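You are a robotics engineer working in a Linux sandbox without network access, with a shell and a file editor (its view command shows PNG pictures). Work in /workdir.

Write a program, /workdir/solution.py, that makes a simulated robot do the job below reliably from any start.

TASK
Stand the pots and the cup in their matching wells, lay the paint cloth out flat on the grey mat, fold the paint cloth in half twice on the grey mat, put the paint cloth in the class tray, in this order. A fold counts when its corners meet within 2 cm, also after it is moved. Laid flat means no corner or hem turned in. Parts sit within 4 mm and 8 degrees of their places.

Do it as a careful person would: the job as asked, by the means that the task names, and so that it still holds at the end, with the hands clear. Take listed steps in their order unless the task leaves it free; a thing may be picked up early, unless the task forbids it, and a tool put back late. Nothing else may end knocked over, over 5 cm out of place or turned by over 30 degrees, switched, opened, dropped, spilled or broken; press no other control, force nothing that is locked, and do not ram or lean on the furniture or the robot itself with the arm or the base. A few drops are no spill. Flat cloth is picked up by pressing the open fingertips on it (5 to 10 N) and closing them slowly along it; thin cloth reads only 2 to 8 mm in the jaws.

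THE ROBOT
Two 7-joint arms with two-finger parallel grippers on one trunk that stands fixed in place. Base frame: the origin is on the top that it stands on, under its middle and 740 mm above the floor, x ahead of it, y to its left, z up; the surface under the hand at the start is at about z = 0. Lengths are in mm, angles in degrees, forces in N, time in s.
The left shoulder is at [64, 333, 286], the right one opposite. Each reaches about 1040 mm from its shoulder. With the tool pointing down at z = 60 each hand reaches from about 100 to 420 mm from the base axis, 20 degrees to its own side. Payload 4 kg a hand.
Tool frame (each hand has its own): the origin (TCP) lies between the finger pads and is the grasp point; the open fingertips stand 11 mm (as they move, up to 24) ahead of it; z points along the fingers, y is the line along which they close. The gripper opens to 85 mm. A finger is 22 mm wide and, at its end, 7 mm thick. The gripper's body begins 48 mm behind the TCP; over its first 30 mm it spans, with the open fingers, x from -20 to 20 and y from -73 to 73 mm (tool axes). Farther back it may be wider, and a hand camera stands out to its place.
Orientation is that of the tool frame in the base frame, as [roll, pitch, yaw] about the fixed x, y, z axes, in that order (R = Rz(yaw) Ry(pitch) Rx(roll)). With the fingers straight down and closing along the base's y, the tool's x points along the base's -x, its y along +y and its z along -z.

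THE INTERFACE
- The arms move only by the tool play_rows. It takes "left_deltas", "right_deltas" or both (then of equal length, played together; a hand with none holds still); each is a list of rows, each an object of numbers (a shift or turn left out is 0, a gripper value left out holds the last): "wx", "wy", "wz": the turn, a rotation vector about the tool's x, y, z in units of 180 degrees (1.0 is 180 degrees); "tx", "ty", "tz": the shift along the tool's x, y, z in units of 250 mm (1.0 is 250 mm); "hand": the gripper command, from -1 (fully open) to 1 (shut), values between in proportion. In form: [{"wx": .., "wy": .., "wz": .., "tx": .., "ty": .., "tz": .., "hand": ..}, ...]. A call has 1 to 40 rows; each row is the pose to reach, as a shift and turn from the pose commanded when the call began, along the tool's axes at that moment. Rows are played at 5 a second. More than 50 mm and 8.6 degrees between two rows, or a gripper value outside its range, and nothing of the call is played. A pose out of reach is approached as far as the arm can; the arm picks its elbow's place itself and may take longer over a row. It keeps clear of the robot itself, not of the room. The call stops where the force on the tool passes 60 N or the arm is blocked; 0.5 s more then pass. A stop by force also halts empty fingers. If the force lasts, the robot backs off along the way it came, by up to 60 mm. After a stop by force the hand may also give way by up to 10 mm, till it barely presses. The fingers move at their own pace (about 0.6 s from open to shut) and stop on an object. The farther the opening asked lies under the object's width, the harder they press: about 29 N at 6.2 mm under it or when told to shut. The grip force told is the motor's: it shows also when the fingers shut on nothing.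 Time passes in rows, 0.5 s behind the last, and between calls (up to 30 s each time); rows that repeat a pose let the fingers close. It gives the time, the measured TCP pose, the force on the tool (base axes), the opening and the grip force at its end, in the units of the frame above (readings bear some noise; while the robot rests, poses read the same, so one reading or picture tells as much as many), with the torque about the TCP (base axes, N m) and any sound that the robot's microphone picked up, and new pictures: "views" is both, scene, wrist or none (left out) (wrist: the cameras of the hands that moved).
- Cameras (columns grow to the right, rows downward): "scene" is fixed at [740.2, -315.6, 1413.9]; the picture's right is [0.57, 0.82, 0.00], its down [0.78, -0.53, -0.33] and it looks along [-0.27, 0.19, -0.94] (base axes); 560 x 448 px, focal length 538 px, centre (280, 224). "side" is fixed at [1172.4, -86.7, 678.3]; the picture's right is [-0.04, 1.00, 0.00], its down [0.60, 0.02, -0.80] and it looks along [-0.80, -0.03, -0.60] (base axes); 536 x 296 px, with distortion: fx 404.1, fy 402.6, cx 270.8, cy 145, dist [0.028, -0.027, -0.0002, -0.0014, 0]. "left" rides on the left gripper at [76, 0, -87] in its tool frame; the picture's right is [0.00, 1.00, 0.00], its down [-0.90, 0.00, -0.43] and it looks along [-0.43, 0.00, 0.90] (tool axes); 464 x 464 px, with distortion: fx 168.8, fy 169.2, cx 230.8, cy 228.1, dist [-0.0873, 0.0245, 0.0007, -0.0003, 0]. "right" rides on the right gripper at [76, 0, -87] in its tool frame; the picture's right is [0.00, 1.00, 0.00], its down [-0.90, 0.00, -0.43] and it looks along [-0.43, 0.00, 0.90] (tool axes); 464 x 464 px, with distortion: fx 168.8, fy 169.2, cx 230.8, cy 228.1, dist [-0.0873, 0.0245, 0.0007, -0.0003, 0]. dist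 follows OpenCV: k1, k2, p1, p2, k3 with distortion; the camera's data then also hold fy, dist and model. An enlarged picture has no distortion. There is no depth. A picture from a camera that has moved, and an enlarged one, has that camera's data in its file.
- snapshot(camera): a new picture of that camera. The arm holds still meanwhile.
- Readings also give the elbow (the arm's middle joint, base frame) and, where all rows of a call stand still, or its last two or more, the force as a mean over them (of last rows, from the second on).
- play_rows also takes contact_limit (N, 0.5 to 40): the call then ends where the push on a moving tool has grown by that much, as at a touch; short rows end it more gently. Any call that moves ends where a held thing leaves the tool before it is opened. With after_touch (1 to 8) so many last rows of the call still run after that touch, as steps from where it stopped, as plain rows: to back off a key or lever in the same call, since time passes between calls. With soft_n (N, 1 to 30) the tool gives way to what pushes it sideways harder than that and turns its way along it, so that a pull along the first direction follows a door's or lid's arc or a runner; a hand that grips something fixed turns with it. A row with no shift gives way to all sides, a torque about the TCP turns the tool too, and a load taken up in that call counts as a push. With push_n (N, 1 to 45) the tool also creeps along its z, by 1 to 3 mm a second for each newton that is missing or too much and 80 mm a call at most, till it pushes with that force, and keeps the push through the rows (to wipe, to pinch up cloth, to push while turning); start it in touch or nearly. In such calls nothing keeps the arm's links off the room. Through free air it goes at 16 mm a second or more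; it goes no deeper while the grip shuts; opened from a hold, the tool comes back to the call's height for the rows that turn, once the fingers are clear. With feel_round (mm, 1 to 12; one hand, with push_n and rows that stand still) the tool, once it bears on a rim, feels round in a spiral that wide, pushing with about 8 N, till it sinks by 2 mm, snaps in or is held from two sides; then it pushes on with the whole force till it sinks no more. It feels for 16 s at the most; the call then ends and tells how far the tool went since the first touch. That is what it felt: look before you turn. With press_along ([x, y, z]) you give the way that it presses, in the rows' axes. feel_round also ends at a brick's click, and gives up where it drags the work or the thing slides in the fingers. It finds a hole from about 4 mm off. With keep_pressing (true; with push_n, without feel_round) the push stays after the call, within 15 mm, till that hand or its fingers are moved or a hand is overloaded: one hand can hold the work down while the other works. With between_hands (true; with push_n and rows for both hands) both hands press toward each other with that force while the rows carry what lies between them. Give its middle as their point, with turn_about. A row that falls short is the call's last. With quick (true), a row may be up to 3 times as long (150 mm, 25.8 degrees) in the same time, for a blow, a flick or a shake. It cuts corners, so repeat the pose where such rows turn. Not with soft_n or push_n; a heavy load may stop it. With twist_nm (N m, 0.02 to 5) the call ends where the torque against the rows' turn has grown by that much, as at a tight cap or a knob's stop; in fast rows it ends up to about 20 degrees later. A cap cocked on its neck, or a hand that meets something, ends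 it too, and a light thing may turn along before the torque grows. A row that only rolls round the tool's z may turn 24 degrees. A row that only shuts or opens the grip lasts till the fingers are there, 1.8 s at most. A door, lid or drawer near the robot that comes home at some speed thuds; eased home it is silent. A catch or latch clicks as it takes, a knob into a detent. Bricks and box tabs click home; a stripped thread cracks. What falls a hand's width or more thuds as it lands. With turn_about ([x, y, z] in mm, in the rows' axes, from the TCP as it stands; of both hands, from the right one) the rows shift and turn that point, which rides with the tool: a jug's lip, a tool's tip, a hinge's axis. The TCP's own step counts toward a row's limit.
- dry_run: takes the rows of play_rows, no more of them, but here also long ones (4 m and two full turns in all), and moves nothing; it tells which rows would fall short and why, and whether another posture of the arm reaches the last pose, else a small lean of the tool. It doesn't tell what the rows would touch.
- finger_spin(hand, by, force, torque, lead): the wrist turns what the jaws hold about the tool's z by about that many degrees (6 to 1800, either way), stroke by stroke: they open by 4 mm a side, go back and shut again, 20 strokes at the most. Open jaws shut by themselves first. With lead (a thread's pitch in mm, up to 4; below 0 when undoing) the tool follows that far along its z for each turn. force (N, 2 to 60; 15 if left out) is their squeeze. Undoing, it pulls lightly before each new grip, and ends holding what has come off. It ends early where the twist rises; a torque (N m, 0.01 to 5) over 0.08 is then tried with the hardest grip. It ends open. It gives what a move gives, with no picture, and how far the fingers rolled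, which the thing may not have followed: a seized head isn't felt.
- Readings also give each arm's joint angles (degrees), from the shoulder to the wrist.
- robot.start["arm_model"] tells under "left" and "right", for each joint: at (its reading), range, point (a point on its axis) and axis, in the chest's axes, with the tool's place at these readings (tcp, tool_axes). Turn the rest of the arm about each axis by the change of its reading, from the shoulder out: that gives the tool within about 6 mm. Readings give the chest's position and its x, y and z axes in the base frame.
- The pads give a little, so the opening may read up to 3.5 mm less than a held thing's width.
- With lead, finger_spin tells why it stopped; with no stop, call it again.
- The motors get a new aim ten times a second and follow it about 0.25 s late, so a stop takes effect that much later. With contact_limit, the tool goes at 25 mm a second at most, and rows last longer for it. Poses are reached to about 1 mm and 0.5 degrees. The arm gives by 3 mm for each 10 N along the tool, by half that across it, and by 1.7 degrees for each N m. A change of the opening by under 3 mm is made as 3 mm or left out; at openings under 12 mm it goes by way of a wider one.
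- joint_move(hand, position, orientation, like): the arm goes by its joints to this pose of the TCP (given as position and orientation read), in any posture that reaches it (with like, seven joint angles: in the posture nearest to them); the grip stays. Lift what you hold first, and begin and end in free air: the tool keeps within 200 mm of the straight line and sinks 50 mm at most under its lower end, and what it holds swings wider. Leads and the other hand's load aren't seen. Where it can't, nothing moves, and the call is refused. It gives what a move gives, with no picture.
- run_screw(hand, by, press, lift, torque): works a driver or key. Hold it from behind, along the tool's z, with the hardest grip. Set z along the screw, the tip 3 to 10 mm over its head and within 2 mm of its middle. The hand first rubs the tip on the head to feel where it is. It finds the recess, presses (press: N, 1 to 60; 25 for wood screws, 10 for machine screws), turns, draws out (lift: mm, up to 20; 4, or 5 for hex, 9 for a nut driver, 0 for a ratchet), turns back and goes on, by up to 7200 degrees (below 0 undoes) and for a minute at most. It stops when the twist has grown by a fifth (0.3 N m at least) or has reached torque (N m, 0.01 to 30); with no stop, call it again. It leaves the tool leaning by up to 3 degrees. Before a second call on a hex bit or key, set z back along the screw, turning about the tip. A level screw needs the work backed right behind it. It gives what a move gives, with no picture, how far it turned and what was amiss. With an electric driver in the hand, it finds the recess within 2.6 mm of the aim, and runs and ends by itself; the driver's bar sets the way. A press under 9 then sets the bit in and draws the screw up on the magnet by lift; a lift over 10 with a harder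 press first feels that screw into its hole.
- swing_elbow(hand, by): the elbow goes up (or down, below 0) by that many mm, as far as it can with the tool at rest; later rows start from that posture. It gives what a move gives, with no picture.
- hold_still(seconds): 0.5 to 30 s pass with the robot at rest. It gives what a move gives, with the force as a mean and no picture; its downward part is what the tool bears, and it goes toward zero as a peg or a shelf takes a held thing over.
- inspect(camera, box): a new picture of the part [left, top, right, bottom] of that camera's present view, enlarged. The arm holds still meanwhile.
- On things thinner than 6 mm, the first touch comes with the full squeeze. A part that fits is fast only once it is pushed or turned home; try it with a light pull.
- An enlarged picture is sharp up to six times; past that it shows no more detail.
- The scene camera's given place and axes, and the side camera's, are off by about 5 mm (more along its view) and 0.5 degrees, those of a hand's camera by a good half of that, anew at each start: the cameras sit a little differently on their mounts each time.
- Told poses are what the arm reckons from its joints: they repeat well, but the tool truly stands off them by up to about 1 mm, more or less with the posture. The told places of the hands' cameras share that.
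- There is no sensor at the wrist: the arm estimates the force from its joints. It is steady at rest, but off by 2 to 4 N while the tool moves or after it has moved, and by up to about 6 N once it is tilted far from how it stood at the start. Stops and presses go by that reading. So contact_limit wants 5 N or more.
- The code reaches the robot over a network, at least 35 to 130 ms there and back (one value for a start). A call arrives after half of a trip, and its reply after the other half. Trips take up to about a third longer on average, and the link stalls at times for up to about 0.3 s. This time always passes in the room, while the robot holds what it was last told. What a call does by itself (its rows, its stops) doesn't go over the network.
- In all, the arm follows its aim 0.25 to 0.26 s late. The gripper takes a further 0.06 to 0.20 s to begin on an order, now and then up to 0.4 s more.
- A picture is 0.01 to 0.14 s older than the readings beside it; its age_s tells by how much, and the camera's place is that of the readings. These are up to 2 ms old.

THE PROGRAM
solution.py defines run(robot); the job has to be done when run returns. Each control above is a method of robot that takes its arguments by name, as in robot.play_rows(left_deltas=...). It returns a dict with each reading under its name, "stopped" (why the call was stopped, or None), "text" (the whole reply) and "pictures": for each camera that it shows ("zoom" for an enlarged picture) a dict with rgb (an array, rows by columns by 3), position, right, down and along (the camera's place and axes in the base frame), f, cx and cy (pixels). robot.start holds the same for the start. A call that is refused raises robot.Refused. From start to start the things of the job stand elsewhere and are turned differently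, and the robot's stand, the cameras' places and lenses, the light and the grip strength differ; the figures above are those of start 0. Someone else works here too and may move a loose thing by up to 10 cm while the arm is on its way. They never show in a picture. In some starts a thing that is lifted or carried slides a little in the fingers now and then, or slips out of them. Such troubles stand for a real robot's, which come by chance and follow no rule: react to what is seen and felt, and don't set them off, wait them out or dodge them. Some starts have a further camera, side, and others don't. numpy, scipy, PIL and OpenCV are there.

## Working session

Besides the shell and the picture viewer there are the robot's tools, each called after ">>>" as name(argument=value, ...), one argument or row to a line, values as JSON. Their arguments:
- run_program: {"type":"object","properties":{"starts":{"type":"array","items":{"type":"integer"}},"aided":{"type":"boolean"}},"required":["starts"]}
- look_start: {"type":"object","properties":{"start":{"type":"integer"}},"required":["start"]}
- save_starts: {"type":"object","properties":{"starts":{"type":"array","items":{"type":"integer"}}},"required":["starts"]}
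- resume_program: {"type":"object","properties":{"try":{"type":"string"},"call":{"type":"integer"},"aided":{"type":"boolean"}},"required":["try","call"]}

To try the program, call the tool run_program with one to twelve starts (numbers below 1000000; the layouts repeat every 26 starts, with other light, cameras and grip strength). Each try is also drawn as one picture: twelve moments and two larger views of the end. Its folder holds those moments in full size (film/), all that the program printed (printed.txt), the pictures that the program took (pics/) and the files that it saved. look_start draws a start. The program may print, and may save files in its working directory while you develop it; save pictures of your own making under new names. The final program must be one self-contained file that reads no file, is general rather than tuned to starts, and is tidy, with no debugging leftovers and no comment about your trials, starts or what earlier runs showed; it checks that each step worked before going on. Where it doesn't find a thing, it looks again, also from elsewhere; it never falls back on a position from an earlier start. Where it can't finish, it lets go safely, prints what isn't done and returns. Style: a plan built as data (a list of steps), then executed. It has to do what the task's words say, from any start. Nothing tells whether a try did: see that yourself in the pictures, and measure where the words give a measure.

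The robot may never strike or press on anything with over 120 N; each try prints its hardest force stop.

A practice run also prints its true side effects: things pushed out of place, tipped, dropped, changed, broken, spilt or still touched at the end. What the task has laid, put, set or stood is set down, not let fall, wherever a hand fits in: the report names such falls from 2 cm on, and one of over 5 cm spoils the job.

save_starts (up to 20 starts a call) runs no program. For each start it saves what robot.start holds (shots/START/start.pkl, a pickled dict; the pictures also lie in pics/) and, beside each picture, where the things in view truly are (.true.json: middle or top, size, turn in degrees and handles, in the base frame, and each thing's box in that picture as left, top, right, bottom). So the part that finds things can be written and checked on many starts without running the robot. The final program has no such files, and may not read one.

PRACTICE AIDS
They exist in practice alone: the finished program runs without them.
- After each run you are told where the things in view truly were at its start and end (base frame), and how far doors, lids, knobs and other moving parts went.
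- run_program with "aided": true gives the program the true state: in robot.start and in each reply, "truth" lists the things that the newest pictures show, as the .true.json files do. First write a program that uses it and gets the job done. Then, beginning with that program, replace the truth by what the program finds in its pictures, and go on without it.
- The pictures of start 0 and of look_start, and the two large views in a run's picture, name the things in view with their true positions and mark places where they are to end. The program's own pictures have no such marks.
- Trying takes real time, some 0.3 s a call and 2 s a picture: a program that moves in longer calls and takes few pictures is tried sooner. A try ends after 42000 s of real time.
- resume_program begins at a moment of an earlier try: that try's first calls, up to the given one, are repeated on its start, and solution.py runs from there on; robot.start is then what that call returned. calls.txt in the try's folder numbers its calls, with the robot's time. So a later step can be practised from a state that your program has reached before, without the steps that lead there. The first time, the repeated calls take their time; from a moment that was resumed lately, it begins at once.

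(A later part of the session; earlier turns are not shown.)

```bash
cd /workdir; mkdir -p v; cat > mont.py <<'E'
import pickle,sys,numpy as np,cv2,json
def L(i): return pickle.load(open(f'shots/{i}/start.pkl','rb'))
for k in range(3):
    ims=[]
    for i in range(k*9,k*9+9):
        s=L(i); im=s['pictures']['scene']['rgb'].copy()
        cv2.putText(im,str(i),(5,25),0,0.9,(255,255,0),2); ims.append(im)
    M=np.vstack([np.hstack(ims[r*3:r*3+3]) for r in range(3)])
    cv2.imwrite(f'v/m{k}.png',M[...,::-1])
for i in range(40):
    s=L(i)
    T=json.load(open(f'shots/{i}/pics/000_scene.true.json'))['things']
    print(i,list(s['pictures']),s['left_position'],s['right_position'],s['chest position'],s['pictures']['scene']['position'],s['pictures']['scene']['f'])
    for t in T:
        if 'pot' in t['name'] or 'cup' in t['name']: print('     ',t['name'][:6],t['centre'],t['size'],t['tilt'],end=';')
    print()
    for t in T:
        if not('pot' in t['name'] or 'cup' in t['name']): print('     ',{k:v for k,v in t.items() if k not in('box',)})
E
python3 mont.py > v/all.txt; head -170 v/all.txt
```

```text
0 ['scene', 'right', 'left', 'side'] [453.2, -79.7, 313.9] [488.4, -514.5, 308.6] [0.0, -0.0, 285.7] [ 740.2 -315.6 1413.9] 538.1
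      white  [245.0, -245.0, 22.0] [30.0, 30.0, 44.0] 0;      yellow [120.0, -74.0, 22.0] [30.0, 30.0, 44.0] 0;      red cl [442.0, -197.0, 22.0] [30.0, 30.0, 44.0] 0;      blue c [374.0, -181.0, 22.0] [30.0, 30.0, 44.0] 0;      black  [283.0, -163.0, 22.0] [30.0, 30.0, 44.0] 0;      green  [539.0, -170.0, 30.0] [45.0, 44.0, 60.0] 0;
      {'name': 'paint cloth', 'centre': [259.0, -411.0, 21.0], 'corners': [[348.0, -490.0, 1.0], [296.0, -269.0, 1.0], [236.0, -306.0, 1.0], [194.0, -482.0, 47.0]], 'top_z': 82.0, 'own_corners': [[284.0, -421.0, 1.0], [195.0, -478.0, 1.0], [350.0, -474.0, 1.0], [284.0, -260.0, 2.0]], 'lies_open': 0.28}
      {'name': 'grey mat', 'top': [410.0, 120.0, 0.0], 'size': [540.0, 500.0], 'yaw': -90.0}
      {'name': 'class tray', 'top': [522.0, -362.0, 6.0], 'size': [234.0, 174.0], 'yaw': -90.0}
      {'name': 'class tray', 'centre': [495.0, -362.0, 10.0], 'size': [246.0, 240.0, 20.0], 'yaw': -90.0, 'tilt': 0, 'foot_top_z': [0.0, 20.0]}
1 ['scene', 'right', 'left', 'side'] [458.4, -34.8, 361.1] [420.9, -619.6, 260.7] [-0.0, -0.1, 285.7] [ 133.2 -208.9 1176.6] 548.0
      white  [107.0, -225.0, 22.0] [30.0, 30.0, 44.0] 0;      yellow [238.0, -199.0, 22.0] [30.0, 30.0, 44.0] 0;      red cl [68.0, -90.0, 22.0] [30.0, 30.0, 44.0] 0;      blue c [411.0, -154.0, 22.0] [30.0, 30.0, 44.0] 0;      black  [322.0, -134.0, 22.0] [30.0, 30.0, 44.0] 0;      green  [565.0, -134.0, 30.0] [45.0, 44.0, 60.0] 0;
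      {'name': 'paint cloth', 'centre': [245.0, -337.0, 22.0], 'corners': [[326.0, -241.0, 1.0], [220.0, -227.0, 5.0], [181.0, -418.0, 54.0], [326.0, -391.0, 1.0]], 'top_z': 77.0, 'own_corners': [[265.0, -333.0, 1.0], [189.0, -408.0, 1.0], [326.0, -391.0, 1.0], [267.0, -185.0, 5.0]], 'lies_open': 0.27}
      {'name': 'grey mat', 'top': [410.0, 170.0, 0.0], 'size': [540.0, 500.0], 'yaw': -90.0}
      {'name': 'class tray', 'top': [522.0, -312.0, 6.0], 'size': [234.0, 174.0], 'yaw': -90.0}
      {'name': 'class tray', 'centre': [495.0, -312.0, 10.0], 'size': [246.0, 240.0, 20.0], 'yaw': -90.0, 'tilt': 0, 'foot_top_z': [0.0, 20.0]}
2 ['scene', 'right', 'left', 'side'] [535.5, 91.0, 267.0] [431.7, -330.5, 318.5] [0.1, 0.0, 285.9] [ 408.9 -178.6 1140.2] 382.8
      white  [363.0, -70.0, 22.0] [30.0, 30.0, 44.0] 0;      yellow [197.0, -161.0, 22.0] [30.0, 30.0, 44.0] 0;      red cl [608.0, -68.0, 22.0] [30.0, 30.0, 44.0] 0;      blue c [234.0, -65.0, 22.0] [30.0, 30.0, 44.0] 0;      black  [296.0, -84.0, 22.0] [30.0, 30.0, 44.0] 0;      green  [521.0, -66.0, 30.0] [45.0, 44.0, 60.0] 0;
      {'name': 'paint cloth', 'centre': [229.0, -322.0, 22.0], 'corners': [[339.0, -266.0, 18.0], [307.0, -189.0, 1.0], [128.0, -376.0, 2.0], [302.0, -426.0, 8.0]], 'top_z': 73.0, 'own_corners': [[240.0, -328.0, 1.0], [128.0, -376.0, 2.0], [305.0, -412.0, 1.0], [307.0, -189.0, 1.0]], 'lies_open': 0.29}
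      {'name': 'grey mat', 'top': [410.0, 220.0, 0.0], 'size': [540.0, 500.0], 'yaw': -90.0}
      {'name': 'class tray', 'top': [522.0, -262.0, 6.0], 'size': [234.0, 174.0], 'yaw': -90.0}
      {'name': 'class tray', 'centre': [495.0, -262.0, 10.0], 'size': [246.0, 240.0, 20.0], 'yaw': -90.0, 'tilt': 0, 'foot_top_z': [0.0, 20.0]}
3 ['scene', 'right', 'left', 'side'] [458.5, -37.7, 361.3] [483.1, -573.3, 273.5] [-0.2, -0.0, 285.9] [ 635.7 -200.2 1129.8] 407.4
      white  [342.0, -130.0, 22.0] [30.0, 30.0, 44.0] 0;      yellow [73.0, -154.0, 22.0] [30.0, 30.0, 44.0] 0;      red cl [458.0, -115.0, 22.0] [30.0, 30.0, 44.0] 0;      blue c [124.0, -137.0, 22.0] [30.0, 30.0, 44.0] 0;      black  [286.0, -152.0, 22.0] [30.0, 30.0, 44.0] 0;      green  [217.0, -177.0, 30.0] [45.0, 44.0, 60.0] 0;
      {'name': 'paint cloth', 'centre': [261.0, -328.0, 20.0], 'corners': [[323.0, -398.0, 11.0], [282.0, -171.0, 1.0], [256.0, -194.0, 1.0], [193.0, -413.0, 1.0]], 'top_z': 70.0, 'own_corners': [[278.0, -332.0, 2.0], [193.0, -413.0, 1.0], [354.0, -360.0, 1.0], [282.0, -171.0, 1.0]], 'lies_open': 0.29}
      {'name': 'grey mat', 'top': [410.0, 170.0, 0.0], 'size': [540.0, 500.0], 'yaw': -90.0}
      {'name': 'class tray', 'top': [522.0, -312.0, 6.0], 'size': [234.0, 174.0], 'yaw': -90.0}
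      {'name': 'class tray', 'centre': [495.0, -312.0, 10.0], 'size': [246.0, 240.0, 20.0], 'yaw': -90.0, 'tilt': 0, 'foot_top_z': [0.0, 20.0]}
4 ['scene', 'right', 'left', 'side'] [543.0, -8.2, 285.0] [420.1, -588.7, 324.0] [0.1, 0.1, 285.7] [ 407.2 -352.6 1129.4] 435.6
      white  [376.0, -131.0, 22.0] [30.0, 30.0, 44.0] 0;      yellow [237.0, -220.0, 22.0] [30.0, 30.0, 44.0] 0;      red cl [435.0, -122.0, 22.0] [30.0, 30.0, 44.0] 0;      blue c [293.0, -147.0, 22.0] [30.0, 30.0, 44.0] 0;      black  [120.0, -176.0, 22.0] [30.0, 30.0, 44.0] 0;      green  [548.0, -127.0, 30.0] [45.0, 44.0, 60.0] 0;
      {'name': 'paint cloth', 'centre': [226.0, -357.0, 24.0], 'corners': [[304.0, -246.0, 1.0], [258.0, -212.0, 25.0], [146.0, -420.0, 55.0], [315.0, -440.0, 10.0]], 'top_z': 74.0, 'own_corners': [[249.0, -349.0, 1.0], [150.0, -424.0, 1.0], [295.0, -419.0, 1.0], [258.0, -212.0, 25.0]], 'lies_open': 0.28}
      {'name': 'grey mat', 'top': [410.0, 170.0, 0.0], 'size': [540.0, 500.0], 'yaw': -90.0}
      {'name': 'class tray', 'top': [522.0, -312.0, 6.0], 'size': [234.0, 174.0], 'yaw': -90.0}
      {'name': 'class tray', 'centre': [495.0, -312.0, 10.0], 'size': [246.0, 240.0, 20.0], 'yaw': -90.0, 'tilt': 0, 'foot_top_z': [0.0, 20.0]}
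5 ['scene', 'right', 'left', 'side'] [373.0, -49.1, 331.4] [426.7, -451.2, 320.9] [0.1, -0.1, 285.8] [ 537.6  -99.5 1130.1] 413.1
      white  [204.0, -192.0, 22.0] [30.0, 30.0, 44.0] 0;      yellow [373.0, -123.0, 22.0] [30.0, 30.0, 44.0] 0;      red cl [487.0, -133.0, 22.0] [30.0, 30.0, 44.0] 0;      blue c [69.0, -111.0, 22.0] [30.0, 30.0, 44.0] 0;      black  [287.0, -138.0, 22.0] [30.0, 30.0, 44.0] 0;      green  [651.0, -127.0, 30.0] [45.0, 44.0, 60.0] 0;
      {'name': 'paint cloth', 'centre': [243.0, -375.0, 22.0], 'corners': [[352.0, -417.0, 10.0], [273.0, -213.0, 2.0], [211.0, -273.0, 1.0], [166.0, -437.0, 1.0]], 'top_z': 69.0, 'own_corners': [[257.0, -385.0, 1.0], [166.0, -437.0, 1.0], [328.0, -409.0, 1.0], [273.0, -213.0, 2.0]], 'lies_open': 0.29}
      {'name': 'grey mat', 'top': [410.0, 170.0, 0.0], 'size': [540.0, 500.0], 'yaw': -90.0}
      {'name': 'class tray', 'top': [522.0, -312.0, 6.0], 'size': [234.0, 174.0], 'yaw': -90.0}
      {'name': 'class tray', 'centre': [495.0, -312.0, 10.0], 'size': [246.0, 240.0, 20.0], 'yaw': -90.0, 'tilt': 0, 'foot_top_z': [0.0, 20.0]}
6 ['scene', 'right', 'left', 'side'] [459.8, -17.0, 360.7] [438.1, -565.0, 264.4] [-0.1, 0.0, 285.8] [ 158.5 -185.9 1157. ] 548.5
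      white  [359.0, -126.0, 22.0] [30.0, 30.0, 44.0] 0;      yellow [107.0, -9.0, 22.0] [30.0, 30.0, 44.0] 0;      red cl [241.0, -206.0, 22.0] [30.0, 30.0, 44.0] 0;      blue c [247.0, -117.0, 22.0] [30.0, 30.0, 44.0] 0;      black  [129.0, -177.0, 22.0] [30.0, 30.0, 44.0] 0;      green  [471.0, -123.0, 30.0] [45.0, 44.0, 60.0] 0;
      {'name': 'paint cloth', 'centre': [263.0, -335.0, 21.0], 'corners': [[352.0, -410.0, 12.0], [293.0, -184.0, 2.0], [190.0, -287.0, 6.0], [188.0, -428.0, 3.0]], 'top_z': 69.0, 'own_corners': [[281.0, -352.0, 5.0], [188.0, -428.0, 3.0], [345.0, -392.0, 1.0], [293.0, -184.0, 2.0]], 'lies_open': 0.3}
      {'name': 'grey mat', 'top': [410.0, 170.0, 0.0], 'size': [540.0, 500.0], 'yaw': -90.0}
      {'name': 'class tray', 'top': [522.0, -312.0, 6.0], 'size': [234.0, 174.0], 'yaw': -90.0}
      {'name': 'class tray', 'centre': [495.0, -312.0, 10.0], 'size': [246.0, 240.0, 20.0], 'yaw': -90.0, 'tilt': 0, 'foot_top_z': [0.0, 20.0]}
7 ['scene', 'right', 'left', 'side'] [456.5, -54.9, 360.9] [450.0, -493.7, 341.8] [0.0, -0.1, 285.8] [ 797.7 -253.  1424.2] 615.4
      white  [185.0, -190.0, 22.0] [30.0, 30.0, 44.0] 0;      yellow [117.0, -45.0, 22.0] [30.0, 30.0, 44.0] 0;      red cl [605.0, -163.0, 22.0] [30.0, 30.0, 44.0] 0;      blue c [-2.0, -114.0, 22.0] [30.0, 30.0, 44.0] 0;      black  [246.0, -204.0, 22.0] [30.0, 30.0, 44.0] 0;      green  [500.0, -189.0, 30.0] [45.0, 44.0, 60.0] 0;
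      {'name': 'paint cloth', 'centre': [263.0, -396.0, 22.0], 'corners': [[353.0, -297.0, 1.0], [275.0, -240.0, 1.0], [178.0, -483.0, 3.0], [334.0, -459.0, 1.0]], 'top_z': 78.0, 'own_corners': [[289.0, -406.0, 1.0], [178.0, -483.0, 3.0], [347.0, -448.0, 1.0], [275.0, -240.0, 1.0]], 'lies_open': 0.3}
      {'name': 'grey mat', 'top': [410.0, 120.0, 0.0], 'size': [540.0, 500.0], 'yaw': -90.0}
      {'name': 'class tray', 'top': [522.0, -362.0, 6.0], 'size': [234.0, 174.0], 'yaw': -90.0}
      {'name': 'class tray', 'centre': [495.0, -362.0, 10.0], 'size': [246.0, 240.0, 20.0], 'yaw': -90.0, 'tilt': 0, 'foot_top_z': [0.0, 20.0]}
8 ['scene', 'right', 'left', 'side'] [460.1, -6.7, 360.8] [465.1, -417.0, 357.5] [-0.1, -0.0, 286.0] [ 696.2  -99.7 1097.3] 483.8
      white  [358.0, -126.0, 22.0] [30.0, 30.0, 44.0] 0;      yellow [181.0, -221.0, 22.0] [30.0, 30.0, 44.0] 0;      red cl [432.0, -144.0, 22.0] [30.0, 30.0, 44.0] 0;      blue c [281.0, -115.0, 22.0] [30.0, 30.0, 44.0] 0;      black  [583.0, -137.0, 22.0] [30.0, 30.0, 44.0] 0;      green  [520.0, -132.0, 30.0] [45.0, 44.0, 60.0] 0;
      {'name': 'paint cloth', 'centre': [249.0, -365.0, 23.0], 'corners': [[340.0, -264.0, 9.0], [287.0, -205.0, 1.0], [164.0, -434.0, 4.0], [298.0, -449.0, 20.0]], 'top_z': 68.0, 'own_corners': [[258.0, -368.0, 1.0], [164.0, -434.0, 4.0], [336.0, -397.0, 1.0], [287.0, -205.0, 1.0]], 'lies_open': 0.27}
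      {'name': 'grey mat', 'top': [410.0, 170.0, 0.0], 'size': [540.0, 500.0], 'yaw': -90.0}
      {'name': 'class tray', 'top': [522.0, -312.0, 6.0], 'size': [234.0, 174.0], 'yaw': -90.0}
      {'name': 'class tray', 'centre': [495.0, -312.0, 10.0], 'size': [246.0, 240.0, 20.0], 'yaw': -90.0, 'tilt': 0, 'foot_top_z': [0.0, 20.0]}
9 ['scene', 'right', 'left', 'side'] [536.9, -79.3, 299.0] [404.5, -479.7, 358.7] [0.2, 0.2, 285.7] [ 481.1 -213.4 1122. ] 357.3
      white  [310.0, -127.0, 22.0] [30.0, 30.0, 44.0] 0;      yellow [156.0, -267.0, 22.0] [30.0, 30.0, 44.0] 0;      red cl [145.0, 9.0, 22.0] [30.0, 30.0, 44.0] 0;      blue c [82.0, -86.0, 22.0] [30.0, 30.0, 44.0] 0;      black  [247.0, -118.0, 22.0] [30.0, 30.0, 44.0] 0;      green  [426.0, -130.0, 30.0] [45.0, 44.0, 60.0] 0;
      {'name': 'paint cloth', 'centre': [253.0, -362.0, 23.0], 'corners': [[351.0, -396.0, 6.0], [289.0, -217.0, 1.0], [179.0, -438.0, 50.0], [238.0, -464.0, 3.0]], 'top_z': 73.0, 'own_corners': [[279.0, -360.0, 1.0], [191.0, -430.0, 1.0], [328.0, -426.0, 13.0], [289.0, -217.0, 1.0]], 'lies_open': 0.27}
      {'name': 'grey mat', 'top': [410.0, 170.0, 0.0], 'size': [540.0, 500.0], 'yaw': -90.0}
      {'name': 'class tray', 'top': [522.0, -312.0, 6.0], 'size': [234.0, 174.0], 'yaw': -90.0}
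      {'name': 'class tray', 'centre': [495.0, -312.0, 10.0], 'size': [246.0, 240.0, 20.0], 'yaw': -90.0, 'tilt': 0, 'foot_top_z': [0.0, 20.0]}
10 ['scene', 'right', 'left', 'side'] [543.7, 2.1, 286.9] [496.6, -515.8, 273.4] [-0.0, -0.1, 285.5] [  -8.4 -151.1 1166.7] 504.6
      white  [305.0, -75.0, 22.0] [30.0, 30.0, 44.0] 0;      yellow [88.0, -228.0, 22.0] [30.0, 30.0, 44.0] 0;      red cl [368.0, -106.0, 22.0] [30.0, 30.0, 44.0] 0;      blue c [160.0, -71.0, 22.0] [30.0, 30.0, 44.0] 0;      black  [67.0, -90.0, 22.0] [30.0, 30.0, 44.0] 0;      green  [496.0, -70.0, 30.0] [45.0, 44.0, 60.0] 0;
      {'name': 'paint cloth', 'centre': [210.0, -327.0, 22.0], 'corners': [[302.0, -382.0, 1.0], [250.0, -173.0, 2.0], [156.0, -248.0, 9.0], [135.0, -421.0, 1.0]], 'top_z': 72.0, 'own_corners': [[234.0, -326.0, 1.0], [135.0, -421.0, 1.0], [302.0, -382.0, 1.0], [250.0, -173.0, 2.0]], 'lies_open': 0.3}
      {'name': 'grey mat', 'top': [360.0, 220.0, 0.0], 'size': [540.0, 500.0], 'yaw': -90.0}
      {'name': 'class tray', 'top': [472.0, -262.0, 6.0], 'size': [234.0, 174.0], 'yaw': -90.0}
      {'name': 'class tray', 'centre': [445.0, -262.0, 10.0], 'size': [246.0, 240.0, 20.0], 'yaw': -90.0, 'tilt': 0, 'foot_top_z': [0.0, 20.0]}
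11 ['scene', 'right', 'left', 'side'] [459.4, 35.5, 360.8] [363.8, -470.1, 345.9] [-0.1, -0.0, 285.7] [ 189.1 -186.6 1136. ] 435.3
      white  [115.0, -137.0, 22.0] [30.0, 30.0, 44.0] 0;      yellow [14.0, -86.0, 22.0] [30.0, 30.0, 44.0] 0;      red cl [420.0, -83.0, 22.0] [30.0, 30.0, 44.0] 0;      blue c [90.0, 0.0, 22.0] [30.0, 30.0, 44.0] 0;      black  [180.0, -76.0, 22.0] [30.0, 30.0, 44.0] 0;      green  [533.0, -60.0, 30.0] [45.0, 44.0, 60.0] 0;
      {'name': 'paint cloth', 'centre': [219.0, -315.0, 21.0], 'corners': [[305.0, -213.0, 6.0], [229.0, -156.0, 1.0], [136.0, -396.0, 5.0], [301.0, -370.0, 26.0]], 'top_z': 70.0, 'own_corners': [[231.0, -313.0, 1.0], [136.0, -396.0, 5.0], [316.0, -341.0, 1.0], [229.0, -156.0, 1.0]], 'lies_open': 0.27}
      {'name': 'grey mat', 'top': [360.0, 220.0, 0.0], 'size': [540.0, 500.0], 'yaw': -90.0}
      {'name': 'class tray', 'top': [472.0, -262.0, 6.0], 'size': [234.0, 174.0], 'yaw': -90.0}
      {'name': 'class tray', 'centre': [445.0, -262.0, 10.0], 'size': [246.0, 240.0, 20.0], 'yaw': -90.0, 'tilt': 0, 'foot_top_z': [0.0, 20.0]}
12 ['scene', 'right', 'left', 'side'] [458.0, -33.3, 360.7] [416.6, -453.2, 331.7] [-0.2, -0.0, 285.7] [ 188.4 -129.5 1162.2] 526.9
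      white  [406.0, -148.0, 22.0] [30.0, 30.0, 44.0] 0;      yellow [183.0, -264.0, 22.0] [30.0, 30.0, 44.0] 0;      red cl [466.0, -110.0, 22.0] [30.0, 30.0, 44.0] 0;      blue c [95.0, -57.0, 22.0] [30.0, 30.0, 44.0] 0;      black  [175.0, -114.0, 22.0] [30.0, 30.0, 44.0] 0;      green  [630.0, -115.0, 30.0] [45.0, 44.0, 60.0] 0;
      {'name': 'paint cloth', 'centre': [250.0, -387.0, 23.0], 'corners': [[309.0, -254.0, 1.0], [244.0, -279.0, 1.0], [174.0, -449.0, 1.0], [321.0, -480.0, 8.0]], 'top_z': 76.0, 'own_corners': [[271.0, -391.0, 1.0], [174.0, -449.0, 1.0], [324.0, -468.0, 1.0], [300.0, -241.0, 1.0]], 'lies_open': 0.27}
      {'name': 'grey mat', 'top': [410.0, 170.0, 0.0], 'size': [540.0, 500.0], 'yaw': -90.0}
      {'name': 'class tray', 'top': [522.0, -312.0, 6.0], 'size': [234.0, 174.0], 'yaw': -90.0}
      {'name': 'class tray', 'centre': [495.0, -312.0, 10.0], 'size': [246.0, 240.0, 20.0], 'yaw': -90.0, 'tilt': 0, 'foot_top_z': [0.0, 20.0]}
13 ['scene', 'right', 'left', 'side'] [457.8, -47.0, 360.8] [443.8, -495.1, 357.1] [0.0, -0.1, 286.0] [ 310.2 -158.8 1528.5] 462.2
      white  [305.0, -159.0, 22.0] [30.0, 30.0, 44.0] 0;      yellow [204.0, -222.0, 22.0] [30.0, 30.0, 44.0] 0;      red cl [371.0, -145.0, 22.0] [30.0, 30.0, 44.0] 0;      blue c [84.0, 64.0, 22.0] [30.0, 30.0, 44.0] 0;      black  [90.0, -58.0, 22.0] [30.0, 30.0, 44.0] 0;      green  [543.0, -123.0, 30.0] [45.0, 44.0, 60.0] 0;
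      {'name': 'paint cloth', 'centre': [273.0, -345.0, 19.0], 'corners': [[359.0, -242.0, 8.0], [282.0, -192.0, 1.0], [193.0, -434.0, 4.0], [342.0, -414.0, 6.0]], 'top_z': 69.0, 'own_corners': [[287.0, -344.0, 1.0], [193.0, -434.0, 4.0], [363.0, -382.0, 1.0], [282.0, -192.0, 1.0]], 'lies_open': 0.28}
< truncated lines 82-90 >
...': [445.0, -262.0, 10.0], 'size': [246.0, 240.0, 20.0], 'yaw': -90.0, 'tilt': 0, 'foot_top_z': [0.0, 20.0]}
15 ['scene', 'right', 'left', 'side'] [543.3, 1.5, 279.5] [436.6, -564.5, 300.1] [-0.0, -0.1, 285.8] [  40.3 -173.6 1127.8] 536.7
      white  [195.0, -310.0, 22.0] [30.0, 30.0, 44.0] 0;      yellow [62.0, -104.0, 22.0] [30.0, 30.0, 44.0] 0;      red cl [135.0, -85.0, 22.0] [30.0, 30.0, 44.0] 0;      blue c [244.0, -156.0, 22.0] [30.0, 30.0, 44.0] 0;      black  [561.0, -119.0, 22.0] [30.0, 30.0, 44.0] 0;      green  [378.0, -140.0, 30.0] [45.0, 44.0, 60.0] 0;
      {'name': 'paint cloth', 'centre': [262.0, -329.0, 19.0], 'corners': [[338.0, -214.0, 15.0], [261.0, -169.0, 1.0], [197.0, -439.0, 3.0], [343.0, -396.0, 1.0]], 'top_z': 73.0, 'own_corners': [[285.0, -328.0, 1.0], [197.0, -439.0, 3.0], [343.0, -396.0, 1.0], [261.0, -169.0, 1.0]], 'lies_open': 0.29}
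      {'name': 'grey mat', 'top': [410.0, 170.0, 0.0], 'size': [540.0, 500.0], 'yaw': -90.0}
      {'name': 'class tray', 'top': [522.0, -312.0, 6.0], 'size': [234.0, 174.0], 'yaw': -90.0}
      {'name': 'class tray', 'centre': [495.0, -312.0, 10.0], 'size': [246.0, 240.0, 20.0], 'yaw': -90.0, 'tilt': 0, 'foot_top_z': [0.0, 20.0]}
16 ['scene', 'right', 'left', 'side'] [459.7, 18.6, 360.6] [389.4, -434.5, 327.7] [-0.1, -0.0, 285.8] [ 211.7   37.4 1168.1] 475.0
      white  [411.0, -136.0, 22.0] [30.0, 30.0, 44.0] 0;      yellow [209.0, -231.0, 22.0] [30.0, 30.0, 44.0] 0;      red cl [81.0, -80.0, 22.0] [30.0, 30.0, 44.0] 0;      blue c [297.0, -132.0, 22.0] [30.0, 30.0, 44.0] 0;      black  [603.0, -140.0, 22.0] [30.0, 30.0, 44.0] 0;      green  [528.0, -149.0, 30.0] [45.0, 44.0, 60.0] 0;
      {'name': 'paint cloth', 'centre': [262.0, -318.0, 20.0], 'corners': [[351.0, -220.0, 11.0], [280.0, -160.0, 1.0], [188.0, -387.0, 1.0], [361.0, -397.0, 5.0]], 'top_z': 72.0, 'own_corners': [[287.0, -332.0, 1.0], [188.0, -387.0, 1.0], [363.0, -381.0, 1.0], [280.0, -160.0, 1.0]], 'lies_open': 0.3}
      {'name': 'grey mat', 'top': [410.0, 170.0, 0.0], 'size': [540.0, 500.0], 'yaw': -90.0}
      {'name': 'class tray', 'top': [522.0, -312.0, 6.0], 'size': [234.0, 174.0], 'yaw': -90.0}
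      {'name': 'class tray', 'centre': [495.0, -312.0, 10.0], 'size': [246.0, 240.0, 20.0], 'yaw': -90.0, 'tilt': 0, 'foot_top_z': [0.0, 20.0]}
17 ['scene', 'right', 'left', 'side'] [372.7, -51.9, 344.1] [380.1, -457.0, 325.8] [0.0, 0.0, 285.9] [ 635.8   -9.7 1483.2] 615.4
      white  [257.0, 75.0, 22.0] [30.0, 30.0, 44.0] 0;      yellow [232.0, -147.0, 22.0] [30.0, 30.0, 44.0] 0;      red cl [448.0, -111.0, 22.0] [30.0, 30.0, 44.0] 0;      blue c [364.0, -141.0, 22.0] [30.0, 30.0, 44.0] 0;      black  [136.0, -195.0, 22.0] [30.0, 30.0, 44.0] 0;      green  [534.0, -134.0, 30.0] [45.0, 44.0, 60.0] 0;
      {'name': 'paint cloth', 'centre': [274.0, -324.0, 20.0], 'corners': [[368.0, -229.0, 8.0], [281.0, -161.0, 1.0], [191.0, -411.0, 3.0], [359.0, -381.0, 1.0]], 'top_z': 75.0, 'own_corners': [[289.0, -325.0, 1.0], [191.0, -411.0, 3.0], [359.0, -381.0, 1.0], [281.0, -161.0, 1.0]], 'lies_open': 0.31}
      {'name': 'grey mat', 'top': [410.0, 170.0, 0.0], 'size': [540.0, 500.0], 'yaw': -90.0}
      {'name': 'class tray', 'top': [522.0, -312.0, 6.0], 'size': [234.0, 174.0], 'yaw': -90.0}
      {'name': 'class tray', 'centre': [495.0, -312.0, 10.0], 'size': [246.0, 240.0, 20.0], 'yaw': -90.0, 'tilt': 0, 'foot_top_z': [0.0, 20.0]}
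18 ['scene', 'right', 'left', 'side'] [459.6, 15.2, 360.5] [489.3, -459.6, 329.5] [-0.0, 0.0, 285.8] [-1.1000e+00  1.1600e+01  1.1182e+03] 532.2
      white  [448.0, -122.0, 22.0] [30.0, 30.0, 44.0] 0;      yellow [294.0, -128.0, 22.0] [30.0, 30.0, 44.0] 0;      red cl [646.0, -128.0, 22.0] [30.0, 30.0, 44.0] 0;      blue c [113.0, -54.0, 22.0] [30.0, 30.0, 44.0] 0;      black  [189.0, -129.0, 22.0] [30.0, 30.0, 44.0] 0;      green  [524.0, -144.0, 30.0] [45.0, 44.0, 60.0] 0;
      {'name': 'paint cloth', 'centre': [250.0, -332.0, 20.0], 'corners': [[336.0, -237.0, 10.0], [283.0, -177.0, 1.0], [164.0, -405.0, 3.0], [308.0, -408.0, 12.0]], 'top_z': 72.0, 'own_corners': [[264.0, -335.0, 1.0], [164.0, -405.0, 3.0], [328.0, -386.0, 1.0], [283.0, -177.0, 1.0]], 'lies_open': 0.29}
      {'name': 'grey mat', 'top': [410.0, 170.0, 0.0], 'size': [540.0, 500.0], 'yaw': -90.0}
      {'name': 'class tray', 'top': [522.0, -312.0, 6.0], 'size': [234.0, 174.0], 'yaw': -90.0}
      {'name': 'class tray', 'centre': [495.0, -312.0, 10.0], 'size': [246.0, 240.0, 20.0], 'yaw': -90.0, 'tilt': 0, 'foot_top_z': [0.0, 20.0]}
19 ['scene', 'right', 'left', 'side'] [459.5, -31.0, 361.7] [476.0, -595.8, 278.0] [-0.0, -0.2, 285.9] [ 360.8  -63.7 1203.3] 382.0
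      white  [280.0, -138.0, 22.0] [30.0, 30.0, 44.0] 0;      yellow [57.0, -222.0, 22.0] [30.0, 30.0, 44.0] 0;      red cl [207.0, -137.0, 22.0] [30.0, 30.0, 44.0] 0;      blue c [171.0, -209.0, 22.0] [30.0, 30.0, 44.0] 0;      black  [118.0, -144.0, 22.0] [30.0, 30.0, 44.0] 0;      green  [423.0, -142.0, 30.0] [45.0, 44.0, 60.0] 0;
      {'name': 'paint cloth', 'centre': [195.0, -394.0, 22.0], 'corners': [[288.0, -462.0, 2.0], [237.0, -243.0, 16.0], [156.0, -309.0, 7.0], [117.0, -490.0, -2.0]], 'top_z': 71.0, 'own_corners': [[220.0, -406.0, 1.0], [117.0, -490.0, -2.0], [285.0, -447.0, 1.0], [233.0, -244.0, 1.0]], 'lies_open': 0.27}
      {'name': 'grey mat', 'top': [360.0, 170.0, 0.0], 'size': [540.0, 500.0], 'yaw': -90.0}
      {'name': 'class tray', 'top': [472.0, -312.0, 6.0], 'size': [234.0, 174.0], 'yaw': -90.0}
      {'name': 'class tray', 'centre': [445.0, -312.0, 10.0], 'size': [246.0, 240.0, 20.0], 'yaw': -90.0, 'tilt': 0, 'foot_top_z': [0.0, 20.0]}
20 ['scene', 'right', 'left', 'side'] [459.3, 5.3, 360.6] [387.1, -485.1, 312.6] [-0.1, 0.0, 285.8] [ 681.  -102.8 1081.8] 424.7
      white  [226.0, -123.0, 22.0] [30.0, 30.0, 44.0] 0;      yellow [110.0, -214.0, 22.0] [30.0, 30.0, 44.0] 0;      red cl [536.0, -145.0, 22.0] [30.0, 30.0, 44.0] 0;      blue c [106.0, -146.0, 22.0] [30.0, 30.0, 44.0] 0;      black  [310.0, -153.0, 22.0] [30.0, 30.0, 44.0] 0;      green  [433.0, -111.0, 30.0] [45.0, 44.0, 60.0] 0;
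      {'name': 'paint cloth', 'centre': [273.0, -333.0, 22.0], 'corners': [[367.0, -235.0, 5.0], [315.0, -174.0, 1.0], [182.0, -408.0, 3.0], [374.0, -379.0, 13.0]], 'top_z': 72.0, 'own_corners': [[284.0, -325.0, 1.0], [182.0, -408.0, 3.0], [357.0, -364.0, 1.0], [315.0, -174.0, 1.0]], 'lies_open': 0.3}
      {'name': 'grey mat', 'top': [410.0, 170.0, 0.0], 'size': [540.0, 500.0], 'yaw': -90.0}
      {'name': 'class tray', 'top': [522.0, -312.0, 6.0], 'size': [234.0, 174.0], 'yaw': -90.0}
      {'name': 'class tray', 'centre': [495.0, -312.0, 10.0], 'size': [246.0, 240.0, 20.0], 'yaw': -90.0, 'tilt': 0, 'foot_top_z': [0.0, 20.0]}
21 ['scene', 'right', 'left', 'side'] [541.8, -45.8, 286.2] [429.4, -504.0, 252.1] [-0.0, -0.0, 285.8] [ 124.6    4.2 1513.5] 545.0
      white  [408.0, -102.0, 22.0] [30.0, 30.0, 44.0] 0;      yellow [278.0, -139.0, 22.0] [30.0, 30.0, 44.0] 0;      red cl [215.0, -132.0, 22.0] [30.0, 30.0, 44.0] 0;      blue c [98.0, 71.0, 22.0] [30.0, 30.0, 44.0] 0;      black  [63.0, -128.0, 22.0] [30.0, 30.0, 44.0] 0;      green  [530.0, -71.0, 30.0] [45.0, 44.0, 60.0] 0;
      {'name': 'paint cloth', 'centre': [255.0, -342.0, 21.0], 'corners': [[331.0, -227.0, 10.0], [268.0, -184.0, 8.0], [190.0, -422.0, 55.0], [338.0, -402.0, 1.0]], 'top_z': 68.0, 'own_corners': [[277.0, -334.0, 1.0], [199.0, -407.0, 2.0], [338.0, -402.0, 1.0], [274.0, -196.0, 1.0]], 'lies_open': 0.29}
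      {'name': 'grey mat', 'top': [410.0, 220.0, 0.0], 'size': [540.0, 500.0], 'yaw': -90.0}
      {'name': 'class tray', 'top': [522.0, -262.0, 6.0], 'size': [234.0, 174.0], 'yaw': -90.0}
      {'name': 'class tray', 'centre': [495.0, -262.0, 10.0], 'size': [246.0, 240.0, 20.0], 'yaw': -90.0, 'tilt': 0, 'foot_top_z': [0.0, 20.0]}
22 ['scene', 'right', 'left', 'side'] [458.8, -33.0, 361.2] [416.9, -468.3, 348.1] [0.0, 0.0, 285.7] [  74.6  304.  1457.8] 537.5
      white  [277.0, -277.0, 22.0] [30.0, 30.0, 44.0] 0;      yellow [139.0, -286.0, 22.0] [30.0, 30.0, 44.0] 0;      red cl [361.0, -266.0, 22.0] [30.0, 30.0, 44.0] 0;      blue c [-9.0, -161.0, 22.0] [30.0, 30.0, 44.0] 0;      black  [589.0, -275.0, 22.0] [30.0, 30.0, 44.0] 0;      green  [479.0, -290.0, 30.0] [45.0, 44.0, 60.0] 0;
      {'name': 'paint cloth', 'centre': [208.0, -515.0, 21.0], 'corners': [[281.0, -410.0, 18.0], [225.0, -375.0, 1.0], [136.0, -605.0, 3.0], [283.0, -592.0, 5.0]], 'top_z': 72.0, 'own_corners': [[230.0, -519.0, 1.0], [141.0, -590.0, 1.0], [275.0, -579.0, 1.0], [237.0, -365.0, 1.0]], 'lies_open': 0.28}
      {'name': 'grey mat', 'top': [360.0, 20.0, 0.0], 'size': [540.0, 500.0], 'yaw': -90.0}
      {'name': 'class tray', 'top': [472.0, -462.0, 6.0], 'size': [234.0, 174.0], 'yaw': -90.0}
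      {'name': 'class tray', 'centre': [445.0, -462.0, 10.0], 'size': [246.0, 240.0, 20.0], 'yaw': -90.0, 'tilt': 0, 'foot_top_z': [0.0, 20.0]}
23 ['scene', 'right', 'left', 'side'] [458.8, -19.3, 361.1] [375.6, -502.0, 325.8] [-0.0, -0.1, 285.9] [ 243.3   45.8 1174.5] 535.0
      white  [380.0, -257.0, 22.0] [30.0, 30.0, 44.0] 0;      yellow [177.0, -342.0, 22.0] [30.0, 30.0, 44.0] 0;      red cl [468.0, -256.0, 22.0] [30.0, 30.0, 44.0] 0;      blue c [56.0, -142.0, 22.0] [30.0, 30.0, 44.0] 0;      black  [236.0, -287.0, 22.0] [30.0, 30.0, 44.0] 0;      green  [609.0, -220.0, 30.0] [45.0, 44.0, 60.0] 0;
      {'name': 'paint cloth', 'centre': [268.0, -467.0, 24.0], 'corners': [[364.0, -380.0, 4.0], [314.0, -317.0, 1.0], [181.0, -535.0, 4.0], [340.0, -538.0, 9.0]], 'top_z': 72.0, 'own_corners': [[279.0, -467.0, 1.0], [181.0, -535.0, 4.0], [360.0, -507.0, 1.0], [314.0, -317.0, 1.0]], 'lies_open': 0.27}
      {'name': 'grey mat', 'top': [410.0, 70.0, 0.0], 'size': [540.0, 500.0], 'yaw': -90.0}
      {'name': 'class tray', 'top': [522.0, -412.0, 6.0], 'size': [234.0, 174.0], 'yaw': -90.0}
      {'name': 'class tray', 'centre': [495.0, -412.0, 10.0], 'size': [246.0, 240.0, 20.0], 'yaw': -90.0, 'tilt': 0, 'foot_top_z': [0.0, 20.0]}
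24 ['scene', 'right', 'left', 'side'] [453.8, -74.7, 360.8] [377.9, -390.4, 319.7] [0.1, 0.1, 285.9] [ -12.9 -215.8 1167.7] 475.7
      white  [22.0, -188.0, 22.0] [30.0, 30.0, 44.0] 0;      yellow [367.0, -135.0, 22.0] [30.0, 30.0, 44.0] 0;      red cl [534.0, -142.0, 22.0] [30.0, 30.0, 44.0] 0;      blue c [139.0, -184.0, 22.0] [30.0, 30.0, 44.0] 0;      black  [295.0, -111.0, 22.0] [30.0, 30.0, 44.0] 0;      green  [438.0, -111.0, 30.0] [45.0, 44.0, 60.0] 0;
      {'name': 'paint cloth', 'centre': [204.0, -347.0, 20.0], 'corners': [[284.0, -233.0, 6.0], [201.0, -192.0, 1.0], [126.0, -438.0, 2.0], [303.0, -419.0, 1.0]], 'top_z': 72.0, 'own_corners': [[216.0, -355.0, 1.0], [126.0, -438.0, 2.0], [300.0, -403.0, 1.0], [201.0, -192.0, 1.0]], 'lies_open': 0.28}
      {'name': 'grey mat', 'top': [360.0, 170.0, 0.0], 'size': [540.0, 500.0], 'yaw': -90.0}
      {'name': 'class tray', 'top': [472.0, -312.0, 6.0], 'size': [234.0, 174.0], 'yaw': -90.0}
      {'name': 'class tray', 'centre': [445.0, -312.0, 10.0], 'size': [246.0, 240.0, 20.0], 'yaw': -90.0, 'tilt': 0, 'foot_top_z': [0.0, 20.0]}
25 ['scene', 'right', 'left', 'side'] [539.0, -69.4, 297.6] [395.3, -477.8, 290.1] [-0.1, -0.1, 285.8] [ -99.7  -95.8 1164.1] 444.6
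      white  [21.0, -197.0, 22.0] [30.0, 30.0, 44.0] 0;      yellow [68.0, -52.0, 22.0] [30.0, 30.0, 44.0] 0;      red cl [557.0, -180.0, 22.0] [30.0, 30.0, 44.0] 0;      blue c [106.0, -170.0, 22.0] [30.0, 30.0, 44.0] 0;      black  [307.0, -207.0, 22.0] [30.0, 30.0, 44.0] 0;      green  [382.0, -164.0, 30.0] [45.0, 44.0, 60.0] 0;
      {'name': 'paint cloth', 'centre': [182.0, -384.0, 24.0], 'corners': [[257.0, -277.0, 1.0], [229.0, -237.0, 1.0], [97.0, -451.0, 3.0], [268.0, -438.0, 13.0]], 'top_z': 74.0, 'own_corners': [[195.0, -380.0, 1.0], [97.0, -451.0, 3.0], [266.0, -420.0, 1.0], [229.0, -237.0, 1.0]], 'lies_open': 0.26}
      {'name': 'grey mat', 'top': [360.0, 120.0, 0.0], 'size': [540.0, 500.0], 'yaw': -90.0}
      {'name': 'class tray', 'top': [472.0, -362.0, 6.0], 'size': [234.0, 174.0], 'yaw': -90.0}
      {'name': 'class tray', 'centre': [445.0, -362.0, 10.0], 'size': [246.0, 240.0, 20.0], 'yaw': -90.0, 'tilt': 0, 'foot_top_z': [0.0, 20.0]}
26 ['scene', 'right', 'left', 'side'] [537.9, -74.3, 298.1] [373.7, -528.0, 355.9] [-0.0, 0.2, 285.8] [ 265.5 -268.  1133.1] 538.2
      white  [245.0, -245.0, 22.0] [30.0, 30.0, 44.0] 0;      yellow [120.0, -74.0, 22.0] [30.0, 30.0, 44.0] 0;      red cl [442.0, -197.0, 22.0] [30.0, 30.0, 44.0] 0;      blue c [374.0, -181.0, 22.0] [30.0, 30.0, 44.0] 0;      black  [283.0, -163.0, 22.0] [30.0, 30.0, 44.0] 0;      green  [539.0, -170.0, 30.0] [45.0, 44.0, 60.0] 0;
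      {'name': 'paint cloth', 'centre': [259.0, -411.0, 21.0], 'corners': [[348.0, -490.0, 1.0], [296.0, -269.0, 1.0], [236.0, -306.0, 1.0], [194.0, -482.0, 47.0]], 'top_z': 82.0, 'own_corners': [[284.0, -421.0, 1.0], [195.0, -478.0, 1.0], [350.0, -474.0, 1.0], [284.0, -260.0, 2.0]], 'lies_open': 0.28}
      {'name': 'grey mat', 'top': [410.0, 120.0, 0.0], 'size': [540.0, 500.0], 'yaw': -90.0}
      {'name': 'class tray', 'top': [522.0, -362.0, 6.0], 'size': [234.0, 174.0], 'yaw': -90.0}
      {'name': 'class tray', 'centre': [495.0, -362.0, 10.0], 'size': [246.0, 240.0, 20.0], 'yaw': -90.0, 'tilt': 0, 'foot_top_z': [0.0, 20.0]}
27 ['scene', 'right', 'left', 'side'] [541.8, -37.5, 291.8] [398.9, -501.8, 284.5] [-0.0, 0.3, 285.7] [  12.   -25.5 1136.9] 401.0
      white  [107.0, -225.0, 22.0] [30.0, 30.0, 44.0] 0;      yellow [238.0, -199.0, 22.0] [30.0, 30.0, 44.0] 0;      red cl [68.0, -90.0, 22.0] [30.0, 30.0, 44.0] 0;      blue c [411.0, -154.0, 22.0] [30.0, 30.0, 44.0] 0;      black  [322.0, -134.0, 22.0] [30.0, 30.0, 44.0] 0;      green  [565.0, -134.0, 30.0] [45.0, 44.0, 60.0] 0;
      {'name': 'paint cloth', 'centre': [245.0, -337.0, 22.0], 'corners': [[326.0, -241.0, 1.0], [220.0, -227.0, 5.0], [181.0, -418.0, 54.0], [326.0, -391.0, 1.0]], 'top_z': 77.0, 'own_corners': [[265.0, -333.0, 1.0], [189.0, -408.0, 1.0], [326.0, -391.0, 1.0], [267.0, -185.0, 5.0]], 'lies_open': 0.27}
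      {'name': 'grey mat', 'top': [410.0, 170.0, 0.0], 'size': [540.0, 500.0], 'yaw': -90.0}
      {'name': 'class tray', 'top': [522.0, -312.0, 6.0], 'size': [234.0, 174.0], 'yaw': -90.0}
      {'name': 'class tray', 'centre': [495.0, -312.0, 10.0], 'size': [246.0, 240.0, 20.0], 'yaw': -90.0, 'tilt': 0, 'foot_top_z': [0.0, 20.0]}
28 ['scene', 'right', 'left', 'side'] [542.4, 30.0, 313.1] [390.6, -377.5, 327.0] [0.1, -0.0, 285.6] [ 765.9 -153.  1427.7] 615.4
      white  [363.0, -70.0, 22.0] [30.0, 30.0, 44.0] 0;      yellow [197.0, -161.0, 22.0] [30.0, 30.0, 44.0] 0;      red cl [608.0, -68.0, 22.0] [30.0, 30.0, 44.0] 0;      blue c [234.0, -65.0, 22.0] [30.0, 30.0, 44.0] 0;      black  [296.0, -84.0, 22.0] [30.0, 30.0, 44.0] 0;      green  [521.0, -66.0, 30.0] [45.0, 44.0, 60.0] 0;
```

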